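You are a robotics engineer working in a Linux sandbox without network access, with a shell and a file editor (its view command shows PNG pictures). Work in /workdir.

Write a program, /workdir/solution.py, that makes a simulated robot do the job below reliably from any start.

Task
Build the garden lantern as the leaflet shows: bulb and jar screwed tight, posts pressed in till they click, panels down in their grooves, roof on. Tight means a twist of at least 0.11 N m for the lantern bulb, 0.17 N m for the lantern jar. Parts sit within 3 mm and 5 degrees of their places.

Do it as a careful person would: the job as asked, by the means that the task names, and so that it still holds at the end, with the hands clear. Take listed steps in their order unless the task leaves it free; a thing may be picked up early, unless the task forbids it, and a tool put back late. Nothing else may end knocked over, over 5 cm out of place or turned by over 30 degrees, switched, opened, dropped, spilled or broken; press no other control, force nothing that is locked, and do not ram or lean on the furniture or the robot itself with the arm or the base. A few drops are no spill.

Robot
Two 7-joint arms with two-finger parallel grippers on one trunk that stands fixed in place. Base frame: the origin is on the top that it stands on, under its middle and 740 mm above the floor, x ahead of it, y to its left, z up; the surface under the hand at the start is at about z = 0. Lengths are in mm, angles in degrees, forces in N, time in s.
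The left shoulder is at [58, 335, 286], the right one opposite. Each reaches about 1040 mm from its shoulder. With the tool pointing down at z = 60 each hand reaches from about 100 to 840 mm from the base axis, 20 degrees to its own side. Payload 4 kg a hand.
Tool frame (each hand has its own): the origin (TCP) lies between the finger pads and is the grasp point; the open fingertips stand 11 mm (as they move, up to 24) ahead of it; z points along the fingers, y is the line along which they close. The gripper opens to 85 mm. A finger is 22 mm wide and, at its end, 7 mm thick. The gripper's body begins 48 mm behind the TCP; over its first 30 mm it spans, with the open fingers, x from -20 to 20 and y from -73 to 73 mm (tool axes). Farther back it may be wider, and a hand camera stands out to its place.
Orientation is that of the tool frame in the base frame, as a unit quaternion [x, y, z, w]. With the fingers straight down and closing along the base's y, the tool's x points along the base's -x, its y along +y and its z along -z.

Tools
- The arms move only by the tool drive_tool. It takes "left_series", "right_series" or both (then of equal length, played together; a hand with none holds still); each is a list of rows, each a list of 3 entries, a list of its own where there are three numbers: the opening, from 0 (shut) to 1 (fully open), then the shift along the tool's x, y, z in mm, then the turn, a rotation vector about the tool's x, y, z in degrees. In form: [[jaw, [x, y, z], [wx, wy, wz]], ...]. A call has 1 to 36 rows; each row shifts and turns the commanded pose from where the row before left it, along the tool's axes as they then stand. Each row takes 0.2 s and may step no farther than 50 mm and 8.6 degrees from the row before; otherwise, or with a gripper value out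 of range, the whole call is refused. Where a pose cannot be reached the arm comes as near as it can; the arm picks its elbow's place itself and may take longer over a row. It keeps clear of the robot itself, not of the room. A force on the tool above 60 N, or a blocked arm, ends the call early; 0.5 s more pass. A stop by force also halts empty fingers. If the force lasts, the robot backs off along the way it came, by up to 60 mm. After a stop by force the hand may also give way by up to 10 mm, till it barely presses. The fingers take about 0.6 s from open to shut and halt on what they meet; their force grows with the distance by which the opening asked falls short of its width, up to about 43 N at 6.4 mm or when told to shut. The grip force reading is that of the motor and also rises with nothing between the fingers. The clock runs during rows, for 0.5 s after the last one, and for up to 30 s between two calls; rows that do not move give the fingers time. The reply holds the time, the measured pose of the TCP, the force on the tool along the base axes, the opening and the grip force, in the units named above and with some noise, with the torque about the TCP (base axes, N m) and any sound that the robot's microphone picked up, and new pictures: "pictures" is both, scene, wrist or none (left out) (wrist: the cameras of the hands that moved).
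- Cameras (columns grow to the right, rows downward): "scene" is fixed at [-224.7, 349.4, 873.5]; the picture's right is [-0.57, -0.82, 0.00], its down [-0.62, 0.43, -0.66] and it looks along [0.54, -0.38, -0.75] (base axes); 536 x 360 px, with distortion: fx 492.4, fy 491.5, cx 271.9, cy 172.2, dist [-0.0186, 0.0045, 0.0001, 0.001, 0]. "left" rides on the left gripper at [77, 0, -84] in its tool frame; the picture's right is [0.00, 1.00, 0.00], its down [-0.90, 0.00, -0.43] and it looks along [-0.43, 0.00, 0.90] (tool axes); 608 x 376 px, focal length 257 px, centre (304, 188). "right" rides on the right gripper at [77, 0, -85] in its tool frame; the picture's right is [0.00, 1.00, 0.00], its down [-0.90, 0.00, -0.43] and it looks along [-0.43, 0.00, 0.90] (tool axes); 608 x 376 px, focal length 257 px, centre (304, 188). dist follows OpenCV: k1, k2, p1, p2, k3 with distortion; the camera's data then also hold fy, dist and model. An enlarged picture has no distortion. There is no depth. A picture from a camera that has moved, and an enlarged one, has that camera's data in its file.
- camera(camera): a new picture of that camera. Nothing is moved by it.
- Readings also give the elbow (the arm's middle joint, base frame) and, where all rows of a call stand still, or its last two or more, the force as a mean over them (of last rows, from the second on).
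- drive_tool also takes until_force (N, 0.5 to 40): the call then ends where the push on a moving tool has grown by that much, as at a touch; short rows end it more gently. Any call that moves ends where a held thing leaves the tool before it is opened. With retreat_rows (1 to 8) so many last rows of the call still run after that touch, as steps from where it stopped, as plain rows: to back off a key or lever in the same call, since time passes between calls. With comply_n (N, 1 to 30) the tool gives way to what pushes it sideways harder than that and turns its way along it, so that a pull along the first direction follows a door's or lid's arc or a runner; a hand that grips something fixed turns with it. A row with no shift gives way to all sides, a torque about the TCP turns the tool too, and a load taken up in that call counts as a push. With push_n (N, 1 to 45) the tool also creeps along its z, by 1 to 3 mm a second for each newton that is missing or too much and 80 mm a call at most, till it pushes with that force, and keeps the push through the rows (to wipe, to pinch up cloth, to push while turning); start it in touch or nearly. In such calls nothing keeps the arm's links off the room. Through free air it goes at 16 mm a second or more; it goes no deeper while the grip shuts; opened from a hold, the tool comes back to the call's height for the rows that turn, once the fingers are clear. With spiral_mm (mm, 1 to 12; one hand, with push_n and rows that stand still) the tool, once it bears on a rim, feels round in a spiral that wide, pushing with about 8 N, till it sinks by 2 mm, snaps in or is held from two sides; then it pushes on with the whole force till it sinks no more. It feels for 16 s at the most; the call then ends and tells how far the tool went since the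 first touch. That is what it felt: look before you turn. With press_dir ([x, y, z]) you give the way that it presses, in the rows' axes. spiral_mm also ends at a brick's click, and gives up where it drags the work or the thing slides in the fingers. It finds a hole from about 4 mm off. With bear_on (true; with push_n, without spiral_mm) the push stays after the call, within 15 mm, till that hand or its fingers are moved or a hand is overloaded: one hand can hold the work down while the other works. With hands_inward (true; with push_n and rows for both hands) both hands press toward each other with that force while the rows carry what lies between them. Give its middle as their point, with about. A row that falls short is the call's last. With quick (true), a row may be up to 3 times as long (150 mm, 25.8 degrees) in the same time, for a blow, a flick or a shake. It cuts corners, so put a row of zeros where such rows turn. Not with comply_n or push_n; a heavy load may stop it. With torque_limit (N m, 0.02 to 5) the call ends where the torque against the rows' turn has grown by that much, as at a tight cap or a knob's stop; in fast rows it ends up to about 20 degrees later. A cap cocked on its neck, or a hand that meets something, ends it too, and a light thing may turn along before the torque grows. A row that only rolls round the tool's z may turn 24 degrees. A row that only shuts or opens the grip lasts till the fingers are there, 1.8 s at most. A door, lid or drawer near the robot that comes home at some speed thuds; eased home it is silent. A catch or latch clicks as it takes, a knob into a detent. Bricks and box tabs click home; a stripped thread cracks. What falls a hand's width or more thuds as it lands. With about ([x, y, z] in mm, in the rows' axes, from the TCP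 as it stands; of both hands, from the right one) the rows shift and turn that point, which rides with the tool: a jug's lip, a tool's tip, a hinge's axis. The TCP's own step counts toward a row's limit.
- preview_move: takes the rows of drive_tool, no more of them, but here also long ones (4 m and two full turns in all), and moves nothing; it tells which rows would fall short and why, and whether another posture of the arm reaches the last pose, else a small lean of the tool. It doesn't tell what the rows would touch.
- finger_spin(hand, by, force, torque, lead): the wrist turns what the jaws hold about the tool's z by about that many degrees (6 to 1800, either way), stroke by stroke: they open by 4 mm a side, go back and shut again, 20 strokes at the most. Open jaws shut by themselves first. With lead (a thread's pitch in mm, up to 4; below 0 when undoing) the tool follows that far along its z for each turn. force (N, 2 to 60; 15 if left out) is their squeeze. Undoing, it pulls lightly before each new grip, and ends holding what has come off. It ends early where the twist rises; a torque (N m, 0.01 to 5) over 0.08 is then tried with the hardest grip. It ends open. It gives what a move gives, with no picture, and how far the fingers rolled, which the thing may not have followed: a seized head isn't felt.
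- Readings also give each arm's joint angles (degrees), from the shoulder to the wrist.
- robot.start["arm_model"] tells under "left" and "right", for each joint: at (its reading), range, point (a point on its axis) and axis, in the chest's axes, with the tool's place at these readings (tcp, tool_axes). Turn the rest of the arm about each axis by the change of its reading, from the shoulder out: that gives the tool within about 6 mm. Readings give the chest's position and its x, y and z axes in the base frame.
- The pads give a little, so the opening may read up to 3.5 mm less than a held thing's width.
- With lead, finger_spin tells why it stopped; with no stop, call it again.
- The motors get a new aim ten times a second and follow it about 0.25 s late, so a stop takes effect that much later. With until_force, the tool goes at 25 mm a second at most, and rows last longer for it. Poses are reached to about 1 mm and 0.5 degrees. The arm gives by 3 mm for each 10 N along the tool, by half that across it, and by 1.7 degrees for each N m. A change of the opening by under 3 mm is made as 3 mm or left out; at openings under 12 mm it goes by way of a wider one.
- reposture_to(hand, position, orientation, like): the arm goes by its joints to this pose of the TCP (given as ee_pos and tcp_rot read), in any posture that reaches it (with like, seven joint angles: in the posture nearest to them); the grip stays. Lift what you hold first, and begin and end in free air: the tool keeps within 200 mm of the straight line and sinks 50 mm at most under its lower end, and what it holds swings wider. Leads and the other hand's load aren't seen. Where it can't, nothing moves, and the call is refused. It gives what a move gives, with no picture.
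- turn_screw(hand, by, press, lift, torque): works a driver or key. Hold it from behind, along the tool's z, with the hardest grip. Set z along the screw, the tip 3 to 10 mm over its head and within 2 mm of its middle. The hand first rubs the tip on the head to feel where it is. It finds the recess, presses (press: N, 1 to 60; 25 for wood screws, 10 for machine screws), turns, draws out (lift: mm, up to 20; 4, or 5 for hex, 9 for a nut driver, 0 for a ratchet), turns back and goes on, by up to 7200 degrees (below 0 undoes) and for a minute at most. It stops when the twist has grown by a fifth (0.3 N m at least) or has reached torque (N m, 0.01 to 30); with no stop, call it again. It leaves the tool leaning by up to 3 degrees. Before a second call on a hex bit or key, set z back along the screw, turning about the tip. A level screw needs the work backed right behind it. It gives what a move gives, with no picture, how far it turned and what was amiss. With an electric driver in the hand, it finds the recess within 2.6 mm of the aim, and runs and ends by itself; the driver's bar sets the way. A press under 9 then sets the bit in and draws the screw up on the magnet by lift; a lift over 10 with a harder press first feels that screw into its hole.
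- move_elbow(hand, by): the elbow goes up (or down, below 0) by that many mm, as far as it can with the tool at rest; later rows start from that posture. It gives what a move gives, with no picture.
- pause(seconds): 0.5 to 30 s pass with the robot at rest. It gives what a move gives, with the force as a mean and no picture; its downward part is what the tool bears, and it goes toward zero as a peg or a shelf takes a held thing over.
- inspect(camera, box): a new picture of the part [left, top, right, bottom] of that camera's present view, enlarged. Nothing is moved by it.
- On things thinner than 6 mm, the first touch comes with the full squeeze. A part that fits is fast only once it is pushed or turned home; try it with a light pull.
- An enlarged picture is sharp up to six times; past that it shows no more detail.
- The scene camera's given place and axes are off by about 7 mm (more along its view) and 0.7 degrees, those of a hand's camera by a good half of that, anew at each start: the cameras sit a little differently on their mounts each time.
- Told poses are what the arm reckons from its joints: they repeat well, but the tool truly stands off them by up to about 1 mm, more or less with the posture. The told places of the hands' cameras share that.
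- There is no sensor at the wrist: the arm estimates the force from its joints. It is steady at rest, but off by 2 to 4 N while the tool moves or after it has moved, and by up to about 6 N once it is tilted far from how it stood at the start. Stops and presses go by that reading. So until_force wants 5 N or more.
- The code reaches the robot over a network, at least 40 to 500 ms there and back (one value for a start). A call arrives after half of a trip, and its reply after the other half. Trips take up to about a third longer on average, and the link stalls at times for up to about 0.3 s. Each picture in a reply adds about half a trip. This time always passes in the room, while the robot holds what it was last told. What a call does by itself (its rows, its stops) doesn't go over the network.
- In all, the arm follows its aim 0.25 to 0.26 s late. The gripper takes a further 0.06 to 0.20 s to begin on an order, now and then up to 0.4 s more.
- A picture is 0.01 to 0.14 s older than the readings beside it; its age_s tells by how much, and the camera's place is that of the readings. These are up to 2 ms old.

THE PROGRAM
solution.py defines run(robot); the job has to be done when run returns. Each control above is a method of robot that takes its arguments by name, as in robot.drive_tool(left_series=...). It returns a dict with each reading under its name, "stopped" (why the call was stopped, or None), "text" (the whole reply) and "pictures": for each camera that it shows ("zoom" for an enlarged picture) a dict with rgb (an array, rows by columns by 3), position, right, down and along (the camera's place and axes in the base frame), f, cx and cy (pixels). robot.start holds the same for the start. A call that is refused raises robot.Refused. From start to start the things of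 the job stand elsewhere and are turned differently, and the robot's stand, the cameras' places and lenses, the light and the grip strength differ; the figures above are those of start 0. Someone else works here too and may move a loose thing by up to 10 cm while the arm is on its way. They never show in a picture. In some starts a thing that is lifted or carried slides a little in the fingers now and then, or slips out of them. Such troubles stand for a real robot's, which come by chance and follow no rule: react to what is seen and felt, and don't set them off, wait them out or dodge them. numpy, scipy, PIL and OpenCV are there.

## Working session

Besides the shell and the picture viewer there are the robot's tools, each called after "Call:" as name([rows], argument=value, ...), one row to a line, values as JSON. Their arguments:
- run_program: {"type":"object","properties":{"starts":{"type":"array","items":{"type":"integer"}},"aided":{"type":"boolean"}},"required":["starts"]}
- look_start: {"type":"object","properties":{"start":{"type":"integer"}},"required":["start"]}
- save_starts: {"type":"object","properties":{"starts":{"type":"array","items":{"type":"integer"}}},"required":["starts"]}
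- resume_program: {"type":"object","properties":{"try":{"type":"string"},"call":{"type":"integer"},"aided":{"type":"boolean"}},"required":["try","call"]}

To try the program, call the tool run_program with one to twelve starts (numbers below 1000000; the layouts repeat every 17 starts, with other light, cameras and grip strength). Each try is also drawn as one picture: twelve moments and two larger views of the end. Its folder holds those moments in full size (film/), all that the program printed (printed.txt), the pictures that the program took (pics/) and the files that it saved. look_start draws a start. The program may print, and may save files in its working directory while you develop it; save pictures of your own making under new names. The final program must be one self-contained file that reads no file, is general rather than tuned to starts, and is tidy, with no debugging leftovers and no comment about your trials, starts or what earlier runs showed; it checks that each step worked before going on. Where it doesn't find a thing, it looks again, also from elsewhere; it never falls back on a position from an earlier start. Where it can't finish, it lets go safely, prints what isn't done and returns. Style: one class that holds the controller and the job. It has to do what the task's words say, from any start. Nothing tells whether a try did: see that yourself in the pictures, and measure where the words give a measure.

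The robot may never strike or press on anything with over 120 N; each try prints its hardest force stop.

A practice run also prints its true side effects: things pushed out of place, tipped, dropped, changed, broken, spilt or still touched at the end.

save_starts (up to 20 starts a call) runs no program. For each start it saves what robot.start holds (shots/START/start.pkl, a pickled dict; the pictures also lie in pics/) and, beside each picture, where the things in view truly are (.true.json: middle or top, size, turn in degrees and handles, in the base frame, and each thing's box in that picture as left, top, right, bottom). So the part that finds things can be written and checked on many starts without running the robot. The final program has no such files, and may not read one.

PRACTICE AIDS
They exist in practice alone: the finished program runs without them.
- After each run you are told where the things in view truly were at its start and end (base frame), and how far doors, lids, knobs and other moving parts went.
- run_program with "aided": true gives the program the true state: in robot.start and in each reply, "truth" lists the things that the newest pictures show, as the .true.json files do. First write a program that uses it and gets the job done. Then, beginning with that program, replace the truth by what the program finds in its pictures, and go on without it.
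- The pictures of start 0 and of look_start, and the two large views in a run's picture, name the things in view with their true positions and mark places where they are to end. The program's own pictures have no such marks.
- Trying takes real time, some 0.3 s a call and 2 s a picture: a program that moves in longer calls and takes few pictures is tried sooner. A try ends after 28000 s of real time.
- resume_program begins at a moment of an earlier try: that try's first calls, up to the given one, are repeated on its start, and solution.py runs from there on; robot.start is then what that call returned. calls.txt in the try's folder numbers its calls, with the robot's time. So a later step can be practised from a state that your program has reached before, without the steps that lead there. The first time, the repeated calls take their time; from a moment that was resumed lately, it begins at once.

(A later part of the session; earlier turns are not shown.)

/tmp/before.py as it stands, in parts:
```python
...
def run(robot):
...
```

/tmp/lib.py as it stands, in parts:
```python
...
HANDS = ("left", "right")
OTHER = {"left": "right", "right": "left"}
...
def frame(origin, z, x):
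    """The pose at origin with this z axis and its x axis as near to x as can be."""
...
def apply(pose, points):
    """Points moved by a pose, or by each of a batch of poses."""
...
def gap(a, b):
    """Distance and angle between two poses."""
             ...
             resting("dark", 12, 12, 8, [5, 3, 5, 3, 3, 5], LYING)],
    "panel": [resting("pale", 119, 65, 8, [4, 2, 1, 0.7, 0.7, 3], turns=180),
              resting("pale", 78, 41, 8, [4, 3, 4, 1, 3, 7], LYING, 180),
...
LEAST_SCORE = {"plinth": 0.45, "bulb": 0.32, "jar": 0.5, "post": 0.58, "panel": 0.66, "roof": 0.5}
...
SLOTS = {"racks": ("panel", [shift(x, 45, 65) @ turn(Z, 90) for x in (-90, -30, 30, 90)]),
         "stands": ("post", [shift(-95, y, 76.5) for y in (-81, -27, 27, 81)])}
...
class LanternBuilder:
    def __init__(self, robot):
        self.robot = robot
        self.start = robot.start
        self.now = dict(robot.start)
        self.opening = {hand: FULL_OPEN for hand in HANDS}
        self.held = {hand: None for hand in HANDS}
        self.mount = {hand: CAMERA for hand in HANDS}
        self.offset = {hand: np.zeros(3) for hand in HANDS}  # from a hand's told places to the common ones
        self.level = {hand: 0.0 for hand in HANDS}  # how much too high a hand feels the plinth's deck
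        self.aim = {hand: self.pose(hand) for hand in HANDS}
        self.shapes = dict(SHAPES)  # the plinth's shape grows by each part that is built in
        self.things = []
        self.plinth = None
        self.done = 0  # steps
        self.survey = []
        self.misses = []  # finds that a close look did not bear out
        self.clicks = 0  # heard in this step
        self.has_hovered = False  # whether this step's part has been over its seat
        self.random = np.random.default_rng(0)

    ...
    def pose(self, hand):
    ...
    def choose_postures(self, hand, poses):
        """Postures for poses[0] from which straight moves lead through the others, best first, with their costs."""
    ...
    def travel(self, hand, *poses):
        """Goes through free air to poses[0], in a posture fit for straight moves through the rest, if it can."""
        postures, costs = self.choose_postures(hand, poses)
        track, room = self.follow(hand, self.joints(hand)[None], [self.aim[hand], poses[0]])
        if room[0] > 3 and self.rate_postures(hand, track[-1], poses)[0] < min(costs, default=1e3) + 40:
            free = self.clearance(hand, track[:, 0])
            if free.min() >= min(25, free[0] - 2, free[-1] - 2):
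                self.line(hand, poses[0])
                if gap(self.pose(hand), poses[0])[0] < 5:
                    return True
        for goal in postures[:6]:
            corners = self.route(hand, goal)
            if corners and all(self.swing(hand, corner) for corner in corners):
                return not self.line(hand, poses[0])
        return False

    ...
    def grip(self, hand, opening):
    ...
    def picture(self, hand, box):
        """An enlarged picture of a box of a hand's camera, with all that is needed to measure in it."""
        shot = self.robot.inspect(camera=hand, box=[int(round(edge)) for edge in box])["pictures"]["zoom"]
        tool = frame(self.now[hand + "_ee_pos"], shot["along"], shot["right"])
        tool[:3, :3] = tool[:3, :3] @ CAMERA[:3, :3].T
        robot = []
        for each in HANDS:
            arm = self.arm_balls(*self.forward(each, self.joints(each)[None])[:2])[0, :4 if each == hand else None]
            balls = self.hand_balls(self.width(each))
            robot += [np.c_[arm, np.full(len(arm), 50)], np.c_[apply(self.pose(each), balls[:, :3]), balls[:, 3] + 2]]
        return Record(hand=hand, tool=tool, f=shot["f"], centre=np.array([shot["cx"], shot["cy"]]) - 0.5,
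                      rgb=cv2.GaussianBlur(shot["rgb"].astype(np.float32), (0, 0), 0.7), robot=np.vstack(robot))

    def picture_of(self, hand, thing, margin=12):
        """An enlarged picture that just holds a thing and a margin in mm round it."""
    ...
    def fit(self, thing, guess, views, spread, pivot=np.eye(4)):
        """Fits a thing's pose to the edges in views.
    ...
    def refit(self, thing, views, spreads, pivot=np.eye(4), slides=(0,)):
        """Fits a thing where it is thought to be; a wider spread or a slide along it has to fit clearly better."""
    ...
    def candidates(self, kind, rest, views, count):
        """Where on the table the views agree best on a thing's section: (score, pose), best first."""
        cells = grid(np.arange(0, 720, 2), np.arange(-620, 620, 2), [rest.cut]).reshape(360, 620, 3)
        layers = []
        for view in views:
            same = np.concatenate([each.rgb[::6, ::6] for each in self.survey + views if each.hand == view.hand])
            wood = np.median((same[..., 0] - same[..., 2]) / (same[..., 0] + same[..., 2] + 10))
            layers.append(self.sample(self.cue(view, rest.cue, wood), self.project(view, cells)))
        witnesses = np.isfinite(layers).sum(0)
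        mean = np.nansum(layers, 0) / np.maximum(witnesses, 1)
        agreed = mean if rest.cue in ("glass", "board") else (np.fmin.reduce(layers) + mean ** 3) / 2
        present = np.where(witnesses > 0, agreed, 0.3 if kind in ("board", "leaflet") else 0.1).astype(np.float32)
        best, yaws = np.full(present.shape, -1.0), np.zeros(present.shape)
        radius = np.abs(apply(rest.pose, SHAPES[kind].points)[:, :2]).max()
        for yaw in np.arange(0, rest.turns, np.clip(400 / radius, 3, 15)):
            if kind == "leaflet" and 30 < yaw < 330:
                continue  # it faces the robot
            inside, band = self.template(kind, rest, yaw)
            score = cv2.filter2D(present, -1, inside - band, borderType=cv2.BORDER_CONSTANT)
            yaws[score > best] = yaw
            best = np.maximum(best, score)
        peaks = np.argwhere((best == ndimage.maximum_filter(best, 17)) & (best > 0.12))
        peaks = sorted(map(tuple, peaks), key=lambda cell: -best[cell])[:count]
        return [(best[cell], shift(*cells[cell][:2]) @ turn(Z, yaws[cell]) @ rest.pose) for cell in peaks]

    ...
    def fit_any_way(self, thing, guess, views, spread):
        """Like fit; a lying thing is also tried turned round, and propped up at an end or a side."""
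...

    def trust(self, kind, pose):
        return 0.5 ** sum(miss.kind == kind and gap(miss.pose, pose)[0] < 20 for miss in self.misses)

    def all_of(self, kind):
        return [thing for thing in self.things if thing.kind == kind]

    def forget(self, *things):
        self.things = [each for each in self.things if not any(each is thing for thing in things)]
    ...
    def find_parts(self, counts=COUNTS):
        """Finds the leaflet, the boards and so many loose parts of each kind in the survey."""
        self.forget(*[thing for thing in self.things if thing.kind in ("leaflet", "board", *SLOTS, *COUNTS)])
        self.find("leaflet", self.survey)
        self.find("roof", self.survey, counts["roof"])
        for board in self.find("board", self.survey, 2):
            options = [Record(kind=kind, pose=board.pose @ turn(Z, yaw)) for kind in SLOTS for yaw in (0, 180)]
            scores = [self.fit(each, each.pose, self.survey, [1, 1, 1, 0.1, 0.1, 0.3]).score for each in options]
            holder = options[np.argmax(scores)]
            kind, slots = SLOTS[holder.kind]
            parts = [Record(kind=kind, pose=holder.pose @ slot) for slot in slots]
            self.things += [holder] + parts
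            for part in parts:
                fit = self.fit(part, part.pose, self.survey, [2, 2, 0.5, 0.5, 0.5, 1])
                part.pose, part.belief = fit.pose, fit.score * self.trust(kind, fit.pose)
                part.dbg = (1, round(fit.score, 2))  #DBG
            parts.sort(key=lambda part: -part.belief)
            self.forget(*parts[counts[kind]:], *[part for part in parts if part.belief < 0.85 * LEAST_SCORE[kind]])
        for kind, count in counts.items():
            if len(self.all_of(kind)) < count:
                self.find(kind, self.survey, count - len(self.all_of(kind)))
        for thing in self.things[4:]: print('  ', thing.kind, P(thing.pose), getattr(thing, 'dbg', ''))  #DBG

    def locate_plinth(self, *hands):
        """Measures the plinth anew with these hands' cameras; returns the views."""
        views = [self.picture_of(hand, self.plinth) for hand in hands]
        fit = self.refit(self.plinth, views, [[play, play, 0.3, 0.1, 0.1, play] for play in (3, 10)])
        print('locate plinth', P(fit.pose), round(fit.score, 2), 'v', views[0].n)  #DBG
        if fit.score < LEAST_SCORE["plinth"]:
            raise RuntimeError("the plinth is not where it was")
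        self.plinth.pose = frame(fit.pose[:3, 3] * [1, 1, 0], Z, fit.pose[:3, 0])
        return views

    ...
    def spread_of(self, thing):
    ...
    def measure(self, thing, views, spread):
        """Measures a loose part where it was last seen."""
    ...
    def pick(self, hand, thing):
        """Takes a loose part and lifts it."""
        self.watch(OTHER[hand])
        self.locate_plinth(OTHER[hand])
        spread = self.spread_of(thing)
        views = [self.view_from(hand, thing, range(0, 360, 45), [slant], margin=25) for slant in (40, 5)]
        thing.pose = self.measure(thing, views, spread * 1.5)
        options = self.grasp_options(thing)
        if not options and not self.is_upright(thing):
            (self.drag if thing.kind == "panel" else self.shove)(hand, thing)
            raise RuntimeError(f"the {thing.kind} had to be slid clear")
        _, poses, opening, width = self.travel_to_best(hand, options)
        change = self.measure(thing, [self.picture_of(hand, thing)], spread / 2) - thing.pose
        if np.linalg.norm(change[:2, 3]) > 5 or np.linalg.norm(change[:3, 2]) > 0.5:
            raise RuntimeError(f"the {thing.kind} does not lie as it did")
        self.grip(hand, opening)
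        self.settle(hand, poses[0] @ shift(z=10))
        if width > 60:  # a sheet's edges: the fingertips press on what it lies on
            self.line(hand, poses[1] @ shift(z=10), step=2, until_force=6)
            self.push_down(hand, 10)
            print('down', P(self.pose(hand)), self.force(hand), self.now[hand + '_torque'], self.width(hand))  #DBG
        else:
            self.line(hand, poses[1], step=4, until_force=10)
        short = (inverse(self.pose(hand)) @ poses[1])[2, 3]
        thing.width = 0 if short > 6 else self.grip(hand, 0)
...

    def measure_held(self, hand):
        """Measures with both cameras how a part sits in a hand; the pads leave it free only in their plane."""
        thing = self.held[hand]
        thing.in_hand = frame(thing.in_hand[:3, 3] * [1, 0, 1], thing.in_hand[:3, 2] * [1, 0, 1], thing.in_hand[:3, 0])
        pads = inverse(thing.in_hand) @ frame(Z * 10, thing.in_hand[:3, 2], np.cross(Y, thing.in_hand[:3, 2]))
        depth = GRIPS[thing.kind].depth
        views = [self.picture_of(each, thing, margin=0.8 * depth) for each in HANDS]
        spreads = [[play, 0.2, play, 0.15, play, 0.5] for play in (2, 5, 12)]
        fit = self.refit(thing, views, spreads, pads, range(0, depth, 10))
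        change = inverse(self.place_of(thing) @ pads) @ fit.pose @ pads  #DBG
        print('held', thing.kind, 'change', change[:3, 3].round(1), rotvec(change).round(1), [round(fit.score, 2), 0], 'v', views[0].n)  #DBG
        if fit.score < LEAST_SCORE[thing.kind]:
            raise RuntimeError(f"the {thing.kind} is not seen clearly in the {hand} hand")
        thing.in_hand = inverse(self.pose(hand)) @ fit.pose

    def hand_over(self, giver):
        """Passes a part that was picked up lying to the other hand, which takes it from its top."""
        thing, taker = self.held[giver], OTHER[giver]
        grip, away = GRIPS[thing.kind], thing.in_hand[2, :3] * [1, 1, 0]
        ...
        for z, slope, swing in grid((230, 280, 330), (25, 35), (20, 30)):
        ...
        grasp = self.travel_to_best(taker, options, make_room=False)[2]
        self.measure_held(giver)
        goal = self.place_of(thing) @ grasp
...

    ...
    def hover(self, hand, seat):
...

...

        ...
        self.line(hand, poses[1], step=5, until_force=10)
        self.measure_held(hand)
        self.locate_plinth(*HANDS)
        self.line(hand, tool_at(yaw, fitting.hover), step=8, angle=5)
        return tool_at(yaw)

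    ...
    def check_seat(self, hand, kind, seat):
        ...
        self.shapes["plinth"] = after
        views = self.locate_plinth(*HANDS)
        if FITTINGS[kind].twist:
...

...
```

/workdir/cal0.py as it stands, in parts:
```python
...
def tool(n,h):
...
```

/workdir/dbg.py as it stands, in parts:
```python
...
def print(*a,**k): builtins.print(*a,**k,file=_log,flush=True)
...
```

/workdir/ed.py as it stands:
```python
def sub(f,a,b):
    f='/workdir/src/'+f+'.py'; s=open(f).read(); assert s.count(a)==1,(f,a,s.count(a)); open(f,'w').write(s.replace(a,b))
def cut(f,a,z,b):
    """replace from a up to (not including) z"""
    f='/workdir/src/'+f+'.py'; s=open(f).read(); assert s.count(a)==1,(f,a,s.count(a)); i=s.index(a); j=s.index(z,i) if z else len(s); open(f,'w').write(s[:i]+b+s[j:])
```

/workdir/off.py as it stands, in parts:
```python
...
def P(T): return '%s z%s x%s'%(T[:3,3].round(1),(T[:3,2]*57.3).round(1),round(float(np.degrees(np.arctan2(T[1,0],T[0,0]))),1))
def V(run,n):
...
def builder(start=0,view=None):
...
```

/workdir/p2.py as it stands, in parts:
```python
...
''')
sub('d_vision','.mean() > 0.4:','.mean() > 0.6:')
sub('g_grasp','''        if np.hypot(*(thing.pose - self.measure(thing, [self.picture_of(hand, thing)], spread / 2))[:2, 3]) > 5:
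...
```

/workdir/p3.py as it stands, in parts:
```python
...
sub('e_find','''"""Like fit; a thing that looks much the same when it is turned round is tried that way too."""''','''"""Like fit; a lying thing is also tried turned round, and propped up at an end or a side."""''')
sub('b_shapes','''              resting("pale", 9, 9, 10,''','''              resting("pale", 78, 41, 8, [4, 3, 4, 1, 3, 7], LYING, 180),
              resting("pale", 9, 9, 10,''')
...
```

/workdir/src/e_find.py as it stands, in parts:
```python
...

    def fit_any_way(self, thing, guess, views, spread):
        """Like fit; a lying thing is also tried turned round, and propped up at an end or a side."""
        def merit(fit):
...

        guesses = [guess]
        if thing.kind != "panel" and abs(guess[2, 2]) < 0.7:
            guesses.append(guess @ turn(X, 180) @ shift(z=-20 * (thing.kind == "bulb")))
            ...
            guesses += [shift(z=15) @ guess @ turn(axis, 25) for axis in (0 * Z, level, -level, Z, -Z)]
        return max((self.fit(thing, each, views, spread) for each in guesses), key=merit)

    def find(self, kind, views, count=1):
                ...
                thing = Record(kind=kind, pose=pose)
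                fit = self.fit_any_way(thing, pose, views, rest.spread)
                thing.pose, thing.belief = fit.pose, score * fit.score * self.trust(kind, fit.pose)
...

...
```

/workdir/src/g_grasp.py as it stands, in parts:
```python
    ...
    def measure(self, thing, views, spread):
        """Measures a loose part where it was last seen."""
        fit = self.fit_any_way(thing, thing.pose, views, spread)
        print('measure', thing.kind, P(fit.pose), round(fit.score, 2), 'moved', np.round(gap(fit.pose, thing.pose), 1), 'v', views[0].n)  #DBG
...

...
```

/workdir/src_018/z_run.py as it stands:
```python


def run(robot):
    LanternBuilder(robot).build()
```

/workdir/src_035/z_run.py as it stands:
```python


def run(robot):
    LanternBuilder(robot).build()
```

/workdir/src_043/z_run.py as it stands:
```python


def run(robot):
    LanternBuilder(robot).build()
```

View /workdir/v/a.png

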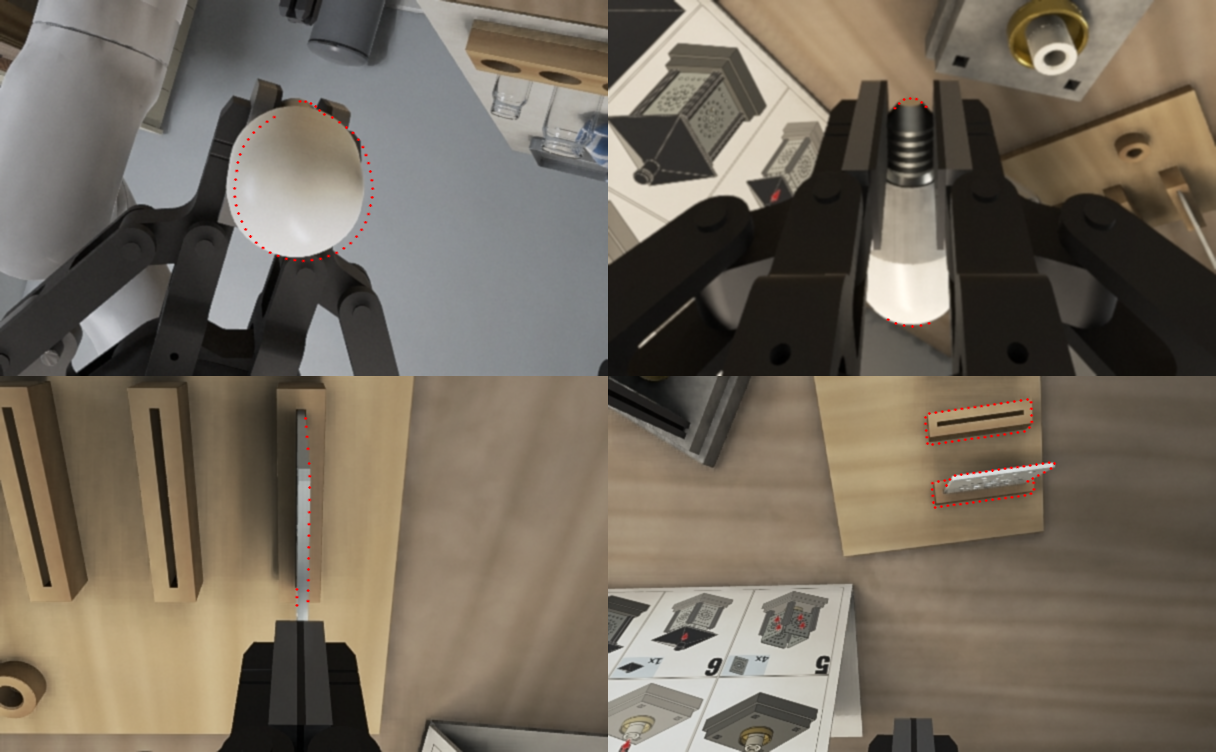

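```bash
cd /workdir && for k in panel post; do for f in runs/0{27,28,35,44}_*/log.txt; do sed '/^locate/q' $f | grep "^   $k" | sed 's/.*(\(.*\))/\1/'; done | sort | head -8 | tr '\n' ';'; echo; done
cat > t19.py <<'E'
from off import *
v=V('044_start106',123);b=builder(0,v);t=b.all_of('panel')[0]
for sp in (b.spread_of(t)/2,b.spread_of(t)/6):
  for k in range(4):
    f=b.fit(t,t.pose,[v],sp);print(P(f.pose),round(f.score,2),[len(e.points) for e in f.seen])
vs=[V('044_start102',n) for n in range(92,102)];b=builder(0,V('044_start102',102));b.forget(*b.all_of('panel'));h=b.all_of('racks')[0]
ps=[Record(kind='panel',pose=h.pose@s) for s in SLOTS['racks'][1]];b.things+=ps
for p in ps:
    print([(round(f.score,2),(f.pose[:3,2]*57).round(1)[0]) for f in (b.fit(p,p.pose,vs,s) for s in ([2,2,.5,.5,.5,1],[2,2,.5,2,.5,1]))])
E
python t19.py
```

```text
1, 0.6;1, 0.61;1, 0.61;1, 0.66;1, 0.66;1, 0.67;1, 0.67;1, 0.67;
1, 0.58;1, 0.65;1, 0.67;1, 0.68;1, 0.68;1, 0.7;1, 0.71;1, 0.72;
[403.5 396.   65.7] z[-0.2 -0.3 57.3] x97.2 0.37 [21]
[403.1 396.4  65.7] z[-0.8 -0.4 57.3] x99.6 0.44 [21]
[405.2 396.8  65.7] z[-0.3 -0.3 57.3] x102.0 0.39 [21]
[403.1 396.4  65.7] z[-0.8 -0.4 57.3] x99.6 0.44 [21]
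[406.6 396.6  65.7] z[-0.1 -0.3 57.3] x97.0 0.87 [21]
[406.6 396.6  65.7] z[-0.1 -0.3 57.3] x97.0 0.87 [21]
[406.6 396.6  65.7] z[-0.1 -0.3 57.3] x97.0 0.87 [21]
[406.6 396.6  65.7] z[-0.1 -0.3 57.3] x97.0 0.87 [21]
[(0.91, np.float64(2.0)), (0.91, np.float64(2.1))]
[(0.63, np.float64(0.3)), (0.85, np.float64(2.4))]
[(0.86, np.float64(2.1)), (0.86, np.float64(2.2))]
[(0.88, np.float64(1.7)), (0.88, np.float64(2.1))]
```

```bash
cd /workdir && python - <<'E'
from ed import *
cut('f_look','    def locate_plinth',None,'''    def locate_plinth(self, watcher, *worker):
        """Measures the plinth anew, if asked also with the working hand's camera; returns the views.

        The watching camera is far off and errs with its arm's posture, so it is set right by what nearer views tell.
        """
        views = [self.picture_of(hand, self.plinth) for hand in (watcher, *worker)]
        far = self.refit(self.plinth, views[:1], [[play, play, 0.3, 0.1, 0.1, play] for play in (3, 10)])
        if far.score < LEAST_SCORE["plinth"]:
            raise RuntimeError("the plinth is not where it was")
        near = self.fit(self.plinth, far.pose, views[1:], [2.5, 2.5, 0.2, 0.1, 0.1, 0.4])
        pose = self.plinth.pose
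        if near.score > 0.65 and len(near.seen[0].points) > 50:
            pose = near.pose
        elif self.squint[watcher].any() or np.greater(gap(far.pose, pose), (6, 1)).any():
            pose = far.pose
        self.plinth.pose = frame(pose[:3, 3] * [1, 1, 0], Z, pose[:3, 0])
        error = (self.plinth.pose - far.pose)[:3, 3]
        self.squint[watcher] += error
        views[0].tool[:3, 3] += error
        print('locate plinth', P(self.plinth.pose), round(far.score, 2), round(near.score, 2), 'squint', self.squint[watcher].round(1), 'v', views[0].n)  #DBG
        return views
''')
sub('c_arm','''        self.level = {''','''        self.squint = {hand: np.zeros(3) for hand in HANDS}  # the same for its camera, in the posture it watches in
        self.level = {''')
sub('c_arm','''        postures, costs = self.choose_postures(hand, poses)
''','''        self.squint[hand] = np.zeros(3)
        postures, costs = self.choose_postures(hand, poses)
''')
sub('d_vision','frame(self.now[hand + "_ee_pos"], shot','frame(self.squint[hand] + self.now[hand + "_ee_pos"], shot')
sub('h_job','''        self.measure_held(hand)
        self.locate_plinth(*HANDS)
''','''        self.locate_plinth(OTHER[hand], hand)
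        self.measure_held(hand, sideways=0.2)
''')
sub('h_job','views = self.locate_plinth(*HANDS)','views = self.locate_plinth(OTHER[hand], hand)')
sub('g_grasp','''    def measure_held(self, hand):
        """Measures with both cameras how a part sits in a hand; the pads leave it free only in their plane."""
''','''    def measure_held(self, hand, sideways):
        """Measures with both cameras how a part sits in a hand: in the pads' plane, give or take sideways mm."""
''')
sub('g_grasp','[play, 0.2, play, 0.15, play, 0.5]','[play, sideways, play, 0.15, play, 0.5]')
sub('g_grasp','self.measure_held(giver)','self.measure_held(giver, sideways=1.5)')
cut('g_grasp','        change = self.measure(thing, [self','        self.grip(hand, opening)\n        self.settle','''        fit = self.refit(thing, [self.picture_of(hand, thing)], [spread / 6, spread / 2])
        print('recheck', P(fit.pose), round(fit.score, 2), 'moved', np.round(gap(fit.pose, thing.pose), 1))  #DBG
        if fit.score < LEAST_SCORE[thing.kind] or np.linalg.norm((fit.pose - thing.pose)[:2, 3]) > 5:
            raise RuntimeError(f"the {thing.kind} does not lie as it did")
''')
sub('g_grasp','thing.pose = self.measure(thing, views, spread * 1.5)','self.measure(thing, views, spread * 1.5)')
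sub('g_grasp','''is not where it was")
        return fit.pose
''','''is not where it was")
        thing.pose = fit.pose
''')
cut('e_find','    def trust(','    def all_of','''    def trust(self, kind, pose):
        """How much a find still counts after close looks have shown no such thing there."""
        misses = sum(miss.kind == kind and gap(miss.pose, pose)[0] < 15 and abs(miss.pose[:3, 2] @ pose[:3, 2]) > 0.7
                     for miss in self.misses)
        return 0.75 ** (misses ** 2)

''')
sub('e_find','borderType=cv2.BORDER_CONSTANT','borderType=cv2.BORDER_REPLICATE')
sub('f_look','fit = self.fit(part, part.pose, self.survey, [2, 2, 0.5, 0.5, 0.5, 1])','fit = self.refit(part, self.survey, [[2, 2, 0.5, lean, 0.5, 1] for lean in (0.5, 2)])')
sub('b_shapes','[4, 2, 1, 0.7, 0.7, 3]','[4, 2, 1, 1.5, 0.7, 3]')
E
grep -n "does not lie" runs/0{27,28,35,44}*/log.txt | head; grep -h -B2 "does not lie" runs/0{27,28,35,44}*/log.txt | head -12
cat > t20.py <<'E'
from off import *
import sys
from multiprocessing import Pool
def job(run):
    L=open(f'runs/{run}/log.txt').read().split('\n');out=[]
    for a,c in zip(L,L[1:]):
        if a.startswith('measure') and c.startswith('measure'):
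            n=int(c.split()[-1]);v=V(run,n);b=builder(0,v);k=c.split()[1]
            t=min(b.all_of(k),key=lambda t:np.linalg.norm(t.pose[:3,3]-apply(v.tool,Z*90)));s=b.spread_of(t)
            f=b.refit(t,[v],[s/6,s/2]);old=c.split(' moved')[0].split()[-1]
            if f.score<float(old)-0.06 or f.score<LEAST_SCORE[k]+.1: out.append('%s %.2f(%s) %.1f'%(k,f.score,old,gap(f.pose,t.pose)[0]))
    return run[4:]+': '+'; '.join(out)
with Pool(4) as p:
    for r in p.map(job,sys.argv[1:]): print(r)
E
OMP_NUM_THREADS=1 python t20.py $(cd runs; ls -d 044* 035*)
```

```text
runs/035_start25/log.txt:78:At 463 s: the jar does not lie as it did.
measure jar [382.6  68.3  24.6] z[56.5  9.7  0.4] x-168.8 0.75 moved [1.8 1.6] v 47
measure jar [381.8  70.1  22.9] z[-56.4 -10.1  -0.6] x-169.1 0.66 moved [  2.6 179.7] v 49
At 463 s: the jar does not lie as it did.
start21: 
start25: 
start28: 
start58: 
start59: 
start61: 
start63: 
start67: bulb 0.02(0.04) 0.1
start102: 
start105: 
start106: 
start108: 
```

```bash
cd /workdir && python - <<'E'
from ed import *
sub('e_find','def fit_any_way(self, thing, guess, views, spread):','def fit_any_way(self, thing, views, *spreads):')
sub('e_find','''        guesses = [guess]
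''','''        guess = thing.pose
        guesses = [guess]
''')
sub('e_find','for each in guesses), key=merit)','for each in guesses for spread in spreads), key=merit)')
sub('e_find','"""Like fit; a lying','"""Like refit; a lying')
sub('e_find','self.fit_any_way(thing, pose, views, rest.spread)','self.fit_any_way(thing, views, rest.spread)')
sub('g_grasp','self.fit_any_way(thing, thing.pose, views, spread)','self.fit_any_way(thing, views, spread)')
sub('g_grasp','self.refit(thing, [self.picture_of(hand, thing)], [spread / 6, spread / 2])','self.fit_any_way(thing, [self.picture_of(hand, thing)], spread / 6, spread / 2)')
sub('g_grasp','''        if fit.score < LEAST_SCORE[thing.kind] or np.linalg.norm((fit.pose - thing.pose)[:2, 3]) > 5:
''','''        turned, moved = np.linalg.norm((fit.pose - thing.pose)[:2, 2:], axis=0)
        if fit.score < LEAST_SCORE[thing.kind] or moved > 5 or turned > 0.5:
''')
E
./build.sh dbg.py src/z_run.py; sed -n '1,12p' sm.py
```

```text
"""sm.py RUNPREFIX : condensed view of the logs"""
import sys,glob,re
for f in sorted(glob.glob(f'runs/{sys.argv[1]}*/log.txt'),key=lambda f:int(f.split('start')[1].split('/')[0])):
    L=open(f).read().split('\n'); T='\n'.join(L); n=int(f.split('start')[1].split('/')[0])
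    def mn(p): 
        v=[float(x) for x in re.findall(p,T,re.M)]; return '%.2f'%min(v) if v else '-'
    pr=[float(x) for x in re.findall(r'^pressed \w+ (\S+)',T,re.M)]
    sl=[(k[:2],round(max(abs(float(x)) for x in v.split()))) for k,v in re.findall(r'^held (\w+) change \[(.*?)\]',T,re.M)]
    print('==',n,'L%d'%(n%17),L[-2][:28],'| cal',*re.findall(r'^calib.*\] (\S+)',T,re.M),'pl',mn(r'^locate plinth.* (\S+) v'),'me',mn(r'^measure.* (\S+) moved'),'he',mn(r'^held.*\[(\S+),'),'spir',T.count('first touch'),'press',pr[:2],min(pr[2:]or[0]),max(pr[2:]or[0]),'slides',*[k+str(d) for k,d in sl if d>3])
    seen=set()
    for i,l in enumerate(L):
        if l.startswith('At ') and l[3]!=' ':
```

Call:
run_program(starts=[108,102,59,112,113,114], aided=true)

```text
start 108: the program ran to its end; ended at 2634 s after 1111 calls; force stops 0; side effects: none; picture: runs/045_start108/film.png
truly, at the start (base frame, mm): lantern plinth middle [292.0, 51.0, 40.0], turned -46.0 degrees; pierced panel middle [248.0, 375.0, 65.0], turned -88.0 degrees; pierced panel middle [308.0, 378.0, 65.0], turned -88.0 degrees; pierced panel middle [368.0, 380.0, 65.0], turned -88.0 degrees; pierced panel middle [428.0, 383.0, 65.0], turned -88.0 degrees; lantern roof middle [357.0, -303.0, 44.0], turned 68.0 degrees; lantern bulb middle [284.0, 289.0, 25.0], turned -118.0 degrees; lantern jar middle [410.0, 258.0, 35.0], turned -161.0 degrees; grooved post middle [208.0, -113.0, 77.0], turned -86.0 degrees; grooved post middle [212.0, -167.0, 77.0], turned -86.0 degrees; grooved post middle [215.0, -221.0, 77.0], turned -86.0 degrees; grooved post middle [219.0, -275.0, 77.0], turned -86.0 degrees; panel board middle [340.0, 334.0, 16.0], turned -88.0 degrees; lantern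 leaflet middle [603.0, 28.0, 133.0], turned -91.0 degrees; post board middle [308.0, -188.0, 14.0], turned -86.0 degrees
truly, at the end (base frame, mm): lantern plinth middle [292.0, 51.0, 40.0], turned -46.0 degrees; pierced panel middle [261.0, 84.0, 102.0], turned -136.0 degrees; pierced panel middle [324.0, 19.0, 102.0], turned -136.0 degrees; pierced panel middle [260.0, 20.0, 102.0], turned 134.0 degrees; lantern roof middle [357.0, -303.0, 44.0], turned 68.0 degrees; lantern jar middle [292.0, 51.0, 97.0], turned -76.0 degrees; grooved post middle [356.0, 50.0, 95.0], turned -136.0 degrees; grooved post middle [291.0, -12.0, 95.0], turned -45.0 degrees; grooved post middle [229.0, 53.0, 95.0], turned -135.0 degrees; grooved post middle [294.0, 115.0, 95.0], turned -136.0 degrees; panel board middle [341.0, 334.0, 16.0], turned -88.0 degrees; post board middle [308.0, -188.0, 14.0], turned -86.0 degrees

start 102: the program ran to its end; ended at 1415 s after 617 calls; force stops 0; side effects: none; picture: runs/045_start102/film.png
truly, at the start (base frame, mm): lantern plinth middle [330.0, -36.0, 40.0], turned 95.0 degrees; pierced panel middle [241.0, 244.0, 65.0], turned -95.0 degrees; pierced panel middle [301.0, 239.0, 65.0], turned -95.0 degrees; pierced panel middle [361.0, 234.0, 65.0], turned -95.0 degrees; pierced panel middle [420.0, 229.0, 65.0], turned -95.0 degrees; lantern roof middle [423.0, -386.0, 44.0], turned -106.0 degrees; lantern bulb middle [191.0, 93.0, 25.0], turned -166.0 degrees; lantern jar middle [336.0, 131.0, 35.0], turned 51.0 degrees; grooved post middle [218.0, -244.0, 77.0], turned -88.0 degrees; grooved post middle [220.0, -298.0, 77.0], turned -88.0 degrees; grooved post middle [222.0, -352.0, 77.0], turned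 -88.0 degrees; grooved post middle [224.0, -406.0, 77.0], turned -88.0 degrees; lantern leaflet middle [601.0, -68.0, 133.0], turned -91.0 degrees; post board middle [316.0, -322.0, 14.0], turned -88.0 degrees; panel board middle [327.0, 192.0, 16.0], turned -95.0 degrees
truly, at the end (base frame, mm): lantern plinth middle [330.0, -36.0, 40.0], turned 94.0 degrees; pierced panel middle [286.0, -40.0, 102.0], turned 94.0 degrees; pierced panel middle [326.0, 9.0, 102.0], turned -176.0 degrees; pierced panel middle [333.0, -81.0, 102.0], turned -176.0 degrees; lantern roof middle [331.0, -36.0, 186.0], turned -85.0 degrees; lantern jar middle [330.0, -36.0, 97.0], turned -71.0 degrees; grooved post middle [289.0, -85.0, 95.0], turned -85.0 degrees; grooved post middle [282.0, 5.0, 95.0], turned -85.0 degrees; grooved post middle [372.0, 12.0, 95.0], turned 94.0 degrees; post board middle [316.0, -321.0, 14.0], turned -88.0 degrees; panel board middle [342.0, 189.0, 16.0], turned -95.0 degrees

start 59: the program ran to its end; ended at 1366 s after 573 calls; force stops 0; side effects: none; picture: runs/045_start59/film.png
truly, at the start (base frame, mm): lantern plinth middle [283.0, 5.0, 40.0], turned 118.0 degrees; pierced panel middle [249.0, 292.0, 65.0], turned -87.0 degrees; pierced panel middle [308.0, 296.0, 65.0], turned -87.0 degrees; pierced panel middle [368.0, 299.0, 65.0], turned -87.0 degrees; pierced panel middle [428.0, 302.0, 65.0], turned -87.0 degrees; lantern roof middle [365.0, -203.0, 45.0], turned -109.0 degrees; lantern bulb middle [490.0, 122.0, 15.0], turned -51.0 degrees; lantern jar middle [375.0, 170.0, 35.0], turned -19.0 degrees; grooved post middle [219.0, -143.0, 77.0], turned -90.0 degrees; grooved post middle [219.0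, -197.0, 77.0], turned -90.0 degrees; grooved post middle [219.0, -251.0, 77.0], turned -90.0 degrees; grooved post middle [219.0, -305.0, 77.0], turned -90.0 degrees; panel board middle [341.0, 252.0, 16.0], turned -87.0 degrees; lantern leaflet middle [616.0, 62.0, 133.0], turned -89.0 degrees; post board middle [314.0, -224.0, 14.0], turned -90.0 degrees
truly, at the end (base frame, mm): lantern plinth middle [283.0, 5.0, 40.0], turned 119.0 degrees; pierced panel middle [261.0, 44.0, 102.0], turned -151.0 degrees; pierced panel middle [243.0, -17.0, 102.0], turned 119.0 degrees; pierced panel middle [304.0, -35.0, 102.0], turned -151.0 degrees; pierced panel middle [322.0, 27.0, 102.0], turned 119.0 degrees; lantern roof middle [283.0, 4.0, 186.0], turned -151.0 degrees; lantern jar middle [283.0, 5.0, 97.0], turned 102.0 degrees; grooved post middle [344.0, -13.0, 95.0], turned -152.0 degrees; grooved post middle [265.0, -56.0, 95.0], turned -62.0 degrees; grooved post middle [222.0, 23.0, 95.0], turned -153.0 degrees; grooved post middle [301.0, 66.0, 95.0], turned -152.0 degrees; panel board middle [341.0, 252.0, 16.0], turned -87.0 degrees; post board middle [314.0, -224.0, 14.0], turned -90.0 degrees

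start 112: the program ran to its end; ended at 1235 s after 565 calls; force stops 0; side effects: none; picture: runs/045_start112/film.png
truly, at the start (base frame, mm): lantern plinth middle [273.0, -12.0, 40.0], turned -104.0 degrees; pierced panel middle [235.0, 260.0, 65.0], turned -90.0 degrees; pierced panel middle [295.0, 259.0, 65.0], turned -90.0 degrees; pierced panel middle [355.0, 259.0, 65.0], turned -90.0 degrees; pierced panel middle [415.0, 259.0, 65.0], turned -90.0 degrees; lantern roof middle [371.0, -233.0, 45.0], turned -131.0 degrees; lantern bulb middle [205.0, 143.0, 25.0], turned 99.0 degrees; lantern jar middle [607.0, 213.0, 26.0], turned 174.0 degrees; grooved post middle [241.0, -219.0, 77.0], turned -90.0 degrees; grooved post middle [242.0, -273.0, 77.0], turned -90.0 degrees; grooved post middle [242.0, -327.0, 77.0], turned -90.0 degrees; grooved post middle [242.0, -381.0, 77.0], turned -90.0 degrees; lantern leaflet middle [604.0, -45.0, 133.0], turned -87.0 degrees; panel board middle [325.0, 214.0, 16.0], turned -90.0 degrees; post board middle [337.0, -300.0, 14.0], turned -90.0 degrees
truly, at the end (base frame, mm): lantern plinth middle [273.0, -13.0, 40.0], turned -104.0 degrees; pierced panel middle [262.0, -57.0, 102.0], turned 166.0 degrees; pierced panel middle [283.0, 31.0, 102.0], turned 166.0 degrees; lantern roof middle [273.0, -13.0, 186.0], turned -103.0 degrees; lantern jar middle [273.0, -13.0, 97.0], turned 36.0 degrees; grooved post middle [327.0, 20.0, 95.0], turned -104.0 degrees; grooved post middle [306.0, -67.0, 95.0], turned -104.0 degrees; grooved post middle [218.0, -46.0, 95.0], turned -104.0 degrees; grooved post middle [240.0, 42.0, 95.0], turned -104.0 degrees; post board middle [337.0, -300.0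, 14.0], turned -90.0 degrees; panel board middle [324.0, 214.0, 16.0], turned -90.0 degrees

start 113: the program ran to its end; ended at 482 s after 224 calls; force stops 0; side effects: none; picture: runs/045_start113/film.png
truly, at the start (base frame, mm): lantern plinth middle [340.0, -50.0, 40.0], turned -37.0 degrees; pierced panel middle [229.0, 259.0, 65.0], turned -90.0 degrees; pierced panel middle [289.0, 259.0, 65.0], turned -90.0 degrees; pierced panel middle [349.0, 259.0, 65.0], turned -90.0 degrees; pierced panel middle [409.0, 258.0, 65.0], turned -90.0 degrees; lantern roof middle [347.0, -396.0, 45.0], turned -170.0 degrees; lantern bulb middle [228.0, 110.0, 24.0], turned 108.0 degrees; lantern jar middle [433.0, 37.0, 26.0], turned -85.0 degrees; grooved post middle [211.0, -226.0, 77.0], turned -97.0 degrees; grooved post middle [205.0, -279.0, 77.0], turned -97.0 degrees; grooved post middle [193.0, -387.0, 77.0], turned -97.0 degrees; lantern leaflet middle [606.0, -76.0, 133.0], turned -91.0 degrees; panel board middle [319.0, 214.0, 16.0], turned -90.0 degrees; post board middle [296.0, -317.0, 14.0], turned -97.0 degrees
truly, at the end (base frame, mm): lantern plinth middle [340.0, -50.0, 40.0], turned -37.0 degrees; pierced panel middle [229.0, 259.0, 65.0], turned -90.0 degrees; pierced panel middle [289.0, 259.0, 65.0], turned -90.0 degrees; pierced panel middle [349.0, 259.0, 65.0], turned -90.0 degrees; pierced panel middle [409.0, 258.0, 65.0], turned -90.0 degrees; lantern roof middle [347.0, -396.0, 45.0], turned -170.0 degrees; lantern bulb middle [394.0, 486.0, 14.0], turned 172.0 degrees; lantern jar middle [433.0, 37.0, 26.0], turned -85.0 degrees; grooved post middle [211.0, -226.0, 77.0], turned -97.0 degrees; grooved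 post middle [205.0, -279.0, 77.0], turned -97.0 degrees; post board middle [296.0, -317.0, 14.0], turned -97.0 degrees; panel board middle [319.0, 214.0, 16.0], turned -90.0 degrees

start 114: the program ran to its end; ended at 1414 s after 563 calls; force stops 0; side effects: none; picture: runs/045_start114/film.png
truly, at the start (base frame, mm): lantern plinth middle [284.0, -48.0, 40.0], turned -60.0 degrees; pierced panel middle [254.0, 262.0, 65.0], turned -93.0 degrees; pierced panel middle [314.0, 258.0, 65.0], turned -93.0 degrees; pierced panel middle [374.0, 255.0, 65.0], turned -93.0 degrees; pierced panel middle [433.0, 252.0, 65.0], turned -93.0 degrees; lantern roof middle [316.0, -394.0, 45.0], turned 122.0 degrees; lantern bulb middle [100.0, 14.0, 16.0], turned -145.0 degrees; lantern jar middle [451.0, 148.0, 35.0], turned 154.0 degrees; grooved post middle [257.0, -203.0, 77.0], turned -111.0 degrees; grooved post middle [238.0, -253.0, 77.0], turned -111.0 degrees; grooved post middle [218.0, -304.0, 77.0], turned -111.0 degrees; grooved post middle [199.0, -354.0, 77.0], turned -111.0 degrees; panel board middle [341.0, 212.0, 16.0], turned -93.0 degrees; lantern leaflet middle [617.0, -37.0, 133.0], turned -89.0 degrees; post board middle [317.0, -313.0, 14.0], turned -111.0 degrees
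truly, at the end (base frame, mm): lantern plinth middle [284.0, -48.0, 40.0], turned -60.0 degrees; pierced panel middle [261.0, -9.0, 102.0], turned 30.0 degrees; pierced panel middle [245.0, -71.0, 102.0], turned 120.0 degrees; pierced panel middle [307.0, -87.0, 102.0], turned -150.0 degrees; lantern roof middle [284.0, -48.0, 186.0], turned -149.0 degrees; lantern jar middle [284.0, -48.0, 97.0], turned -91.0 degrees; grooved post middle [345.0, -65.0, 95.0], turned -60.0 degrees; grooved post middle [267.0, -110.0, 95.0], turned -59.0 degrees; grooved post middle [222.0, -32.0, 95.0], turned -150.0 degrees; grooved post middle [300.0, 13.0, 95.0], turned -150.0 degrees; post board middle [317.0, -313.0, 14.0], turned -111.0 degrees; panel board middle [341.0, 212.0, 16.0], turned -93.0 degrees
```

```bash
cd /workdir && for r in runs/045*; do echo == $r; grep "TRUE" $r/log.txt | sed 's/.*TRUE off \[ *\([^ ]*\) *\([^ ]*\) .*tilt.*/(\1 \2)/' | tr '\n' ' '; echo; grep "^held" $r/log.txt | sed 's/.*\[\(.*\), 0\].*/\1/' | tr '\n' ' '; echo; grep "^At [0-9]\|built\|Not done" $r/log.txt | cut -c1-100 | head -12; done
```

```text
== runs/045_start102
(-0.1 -0.7) (0.5 -0.4) (0.7 -0.8) (-0.2 -1.1) (0.9 -1.3) (-1.2 0.5) (0.1 0.4) (-0.7 -0.9) (-1. -0.2) (-0.1 -0.8) (1.2 -0.5) 
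0.61 0.62 0.7 0.75 0.9 0.93 0.91 0.88 0.87 0.84 0.85 0.89 0.64 
At 902 s: the panel is not where it was.
The lantern is built.
== runs/045_start108
(0.1 -0.7) (-0.3 0.1) (-0.8 0.3) (-0.8 0.6) (-0.1 -0.7) (-0.1 -0.5) (0.5 -0.5) (0.5 0.8) (-0.4 -1.6) 
0.71 0.72 0.65 0.7 0.87 0.86 0.91 0.9 0.89 0.86 0.83 
At 221 s: the left hand finds no way to where it should go.
At 335 s: the left hand finds no way to where it should go.
At 433 s: the left hand finds no way to where it should go.
At 1367 s: the panel is not where it was.
At 1652 s: the panel is not where it was.
At 1738 s: the panel is not where it was.
At 1847 s: the panel is not where it was.
At 1955 s: the panel is not where it was.
At 2026 s: the panel is not where it was.
At 2099 s: the left hand finds no way to where it should go.
At 2177 s: the panel is not where it was.
At 2281 s: the panel is not where it was.
== runs/045_start112
(-0.2 0.5) (-0.9 -0.5) (-0.7 1.3) (-1.2 0.6) (-0.6 1.1) (0.2 0.8) (-0.8 -0.) (0.5 -0.4) (-0.3 -0.3) (-1. -0.6) (-0.6 0.5) 
0.7 0.65 0.76 0.67 0.83 0.81 0.85 0.9 0.87 0.87 0.88 0.88 0.56 
The lantern is built.
== runs/045_start113


At 178 s: the right hand finds no way to where it should go.
At 184 s: the right hand finds no way to where it should go.
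At 240 s: the right hand finds no way to where it should go.
At 245 s: the right hand finds no way to where it should go.
At 296 s: the right hand finds no way to where it should go.
At 302 s: the right hand finds no way to where it should go.
At 353 s: the right hand finds no way to where it should go.
At 358 s: the right hand finds no way to where it should go.
At 398 s: the right hand finds no way to where it should go.
At 404 s: the right hand finds no way to where it should go.
At 444 s: the right hand finds no way to where it should go.
At 450 s: the right hand finds no way to where it should go.
== runs/045_start114
(0.6 -1.1) (-1.7 0.8) (-0.9 -0.1) (-0.8 -0.) (0.6 0.1) (-0.3 0.1) (0.9 -1.) (-0.2 -1.5) (-0. -0.1) (0.2 -0.6) (-0.5 -0.7) 
0.5 0.67 0.74 0.68 0.89 0.88 0.91 0.91 0.85 0.88 0.83 0.82 0.73 
The lantern is built.
== runs/045_start59
(0.4 -0.1) (-0. -0.9) (1.4 -0.8) (0.2 -1.8) (0.6 -1.) (-0.3 0.1) (-0.1 -0.1) (0.3 -0.9) (0.4 -1.2) (-0. -0.2) (0.6 -1.3) 
0.46 0.7 0.74 0.67 0.88 0.88 0.87 0.87 0.91 0.89 0.89 0.89 0.81 
The lantern is built.
```

```bash
cd /workdir && sed -n '/^locate/,$p' runs/045_start113/log.txt | head -9 | cut -c1-150; echo; grep -n "^measure panel\|^recheck\|^   panel\|^At [0-9]" runs/045_start108/log.txt | cut -c1-125 | sed -n '12,40p'; grep -A1 "^At [234].. s" runs/045_start108/log.txt | grep "\["
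```

```text
locate plinth [340.2 -50.7  -0. ] z[ 0.   0.  57.3] x53.2 0.91 0.0 squint [-1.  -0.9 -0.1] v 19
measure bulb [227.9 108.7  25.9] z[-54.4 -17.3  -5.4] x-162.5 0.6 moved [1.1 5.9] v 20
recheck [228.9 109.2  25.5] z[-54.4 -17.8  -1.1] x-164.4 0.5 moved [1.2 4.3]
pick left cost 67 short 0.2 width 30.8 [ 33.3  37.2 -24.4 123.5  19.2  37.1 -91.2] 168.7
At 178 s: the right hand finds no way to where it should go.
At  ['add_part', 'fetch', 'hand_over', 'travel_to_best']
At 184 s: the right hand finds no way to where it should go.
At  ['add_part', 'fetch', 'hand_over', 'travel_to_best']
find plinth [('[340.3 -49.9  -0.5] z[-0.  -0.2 57.3] x53.2', (0.79, 0.8), 0)]

64:   panel [310.4 377.2  65.3] z[-1.3  0.3 57.3] x92.6 (1, 0.92)
65:   panel [369.1 380.1  65.5] z[-0.1  0.5 57.3] x92.4 (1, 0.93)
66:   panel [429.4 382.7  65.2] z[-0.1 -0.1 57.3] x92.5 (1, 0.89)
76:At 433 s: the left hand finds no way to where it should go.
85:   panel [250.  373.1  65.9] z[-0.3  0.4 57.3] x92.6 (1, 0.72)
86:   panel [310.2 377.2  65.8] z[-0.6  0.3 57.3] x92.6 (1, 0.83)
87:   panel [369.3 380.5  65.3] z[-0.2  0.  57.3] x92.4 (1, 0.92)
88:   panel [429.1 383.   64.5] z[ 0.4  0.1 57.3] x92.3 (1, 0.89)
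98:recheck [285.1 288.8  25. ] z[ 51.4 -25.3   1.3] x140.5 0.53 moved [1.5 0.5]
122:recheck [408.7 257.9  34.5] z[ 14.9 -55.2  -3.3] x-74.4 0.74 moved [3.6 0.9]
146:recheck [ 218.7 -275.3   75.7] z[ 0.1  0.1 57.3] x4.6 0.96 moved [0.4 0.4]
160:recheck [ 215.3 -221.3   74.9] z[ 0.2  0.1 57.3] x3.8 0.96 moved [0.2 0.8]
174:recheck [ 212.1 -167.8   76. ] z[ 0.1  0.1 57.3] x3.9 0.93 moved [0.1 0.8]
188:recheck [ 208.6 -113.3   75.8] z[-0.  -0.  57.3] x3.9 0.9 moved [0.4 0.9]
201:measure panel [246.9 376.2  66.2] z[ 0.2 -0.3 57.3] x92.1 0.91 moved [4.4 1. ] v 129
202:recheck [247.4 374.8  66. ] z[ 0.1 -0.4 57.3] x92.3 0.97 moved [1.5 0.3]
215:measure panel [308.6 376.6  64.8] z[-2.   2.1 57.2] x92.9 0.55 moved [2.  2.3] v 140
216:At 1367 s: the panel is not where it was.
225:   panel [308.9 377.7  64.7] z[ 0.4  0.1 57.3] x92.4 (1, 0.92)
226:   panel [369.2 380.3  65.7] z[-0.   0.1 57.3] x92.3 (1, 0.94)
227:   panel [429.5 382.9  65.3] z[-0.4 -0.4 57.3] x92.6 (1, 0.89)
230:measure panel [366.5 381.3  63.4] z[-0.1 -0.2 57.3] x92.3 0.77 moved [3.7 0.3] v 153
231:recheck [368.5 381.5  63.4] z[-0.3 -0.2 57.3] x91.9 0.98 moved [2.  0.4]
244:measure panel [308.5 382.   62.7] z[-0.2 -1.1 57.3] x92.1 0.81 moved [4.8 1.4] v 164
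245:recheck [306.  380.9  62.7] z[ 0.2 -1.1 57.3] x92.4 0.98 moved [2.8 0.4]
257:measure panel [430.  383.9  64.5] z[-1.8 -0.9 57.3] x92.1 0.54 moved [1.4 1.6] v 175
258:At 1652 s: the panel is not where it was.
267:   panel [431.  382.6  65.3] z[-0.7 -0.3 57.3] x92.3 (1, 0.9)
270:measure panel [429.4 384.6  64.4] z[-0.9  0.2 57.3] x93.8 0.42 moved [2.7 1.6] v 188
At  ['add_part', 'fetch', 'pick', 'travel_to_best', 'travel_to_best']
At  ['add_part', 'fetch', 'pick', 'travel_to_best', 'travel_to_best']
At  ['add_part', 'fetch', 'pick', 'travel_to_best', 'travel_to_best']
```

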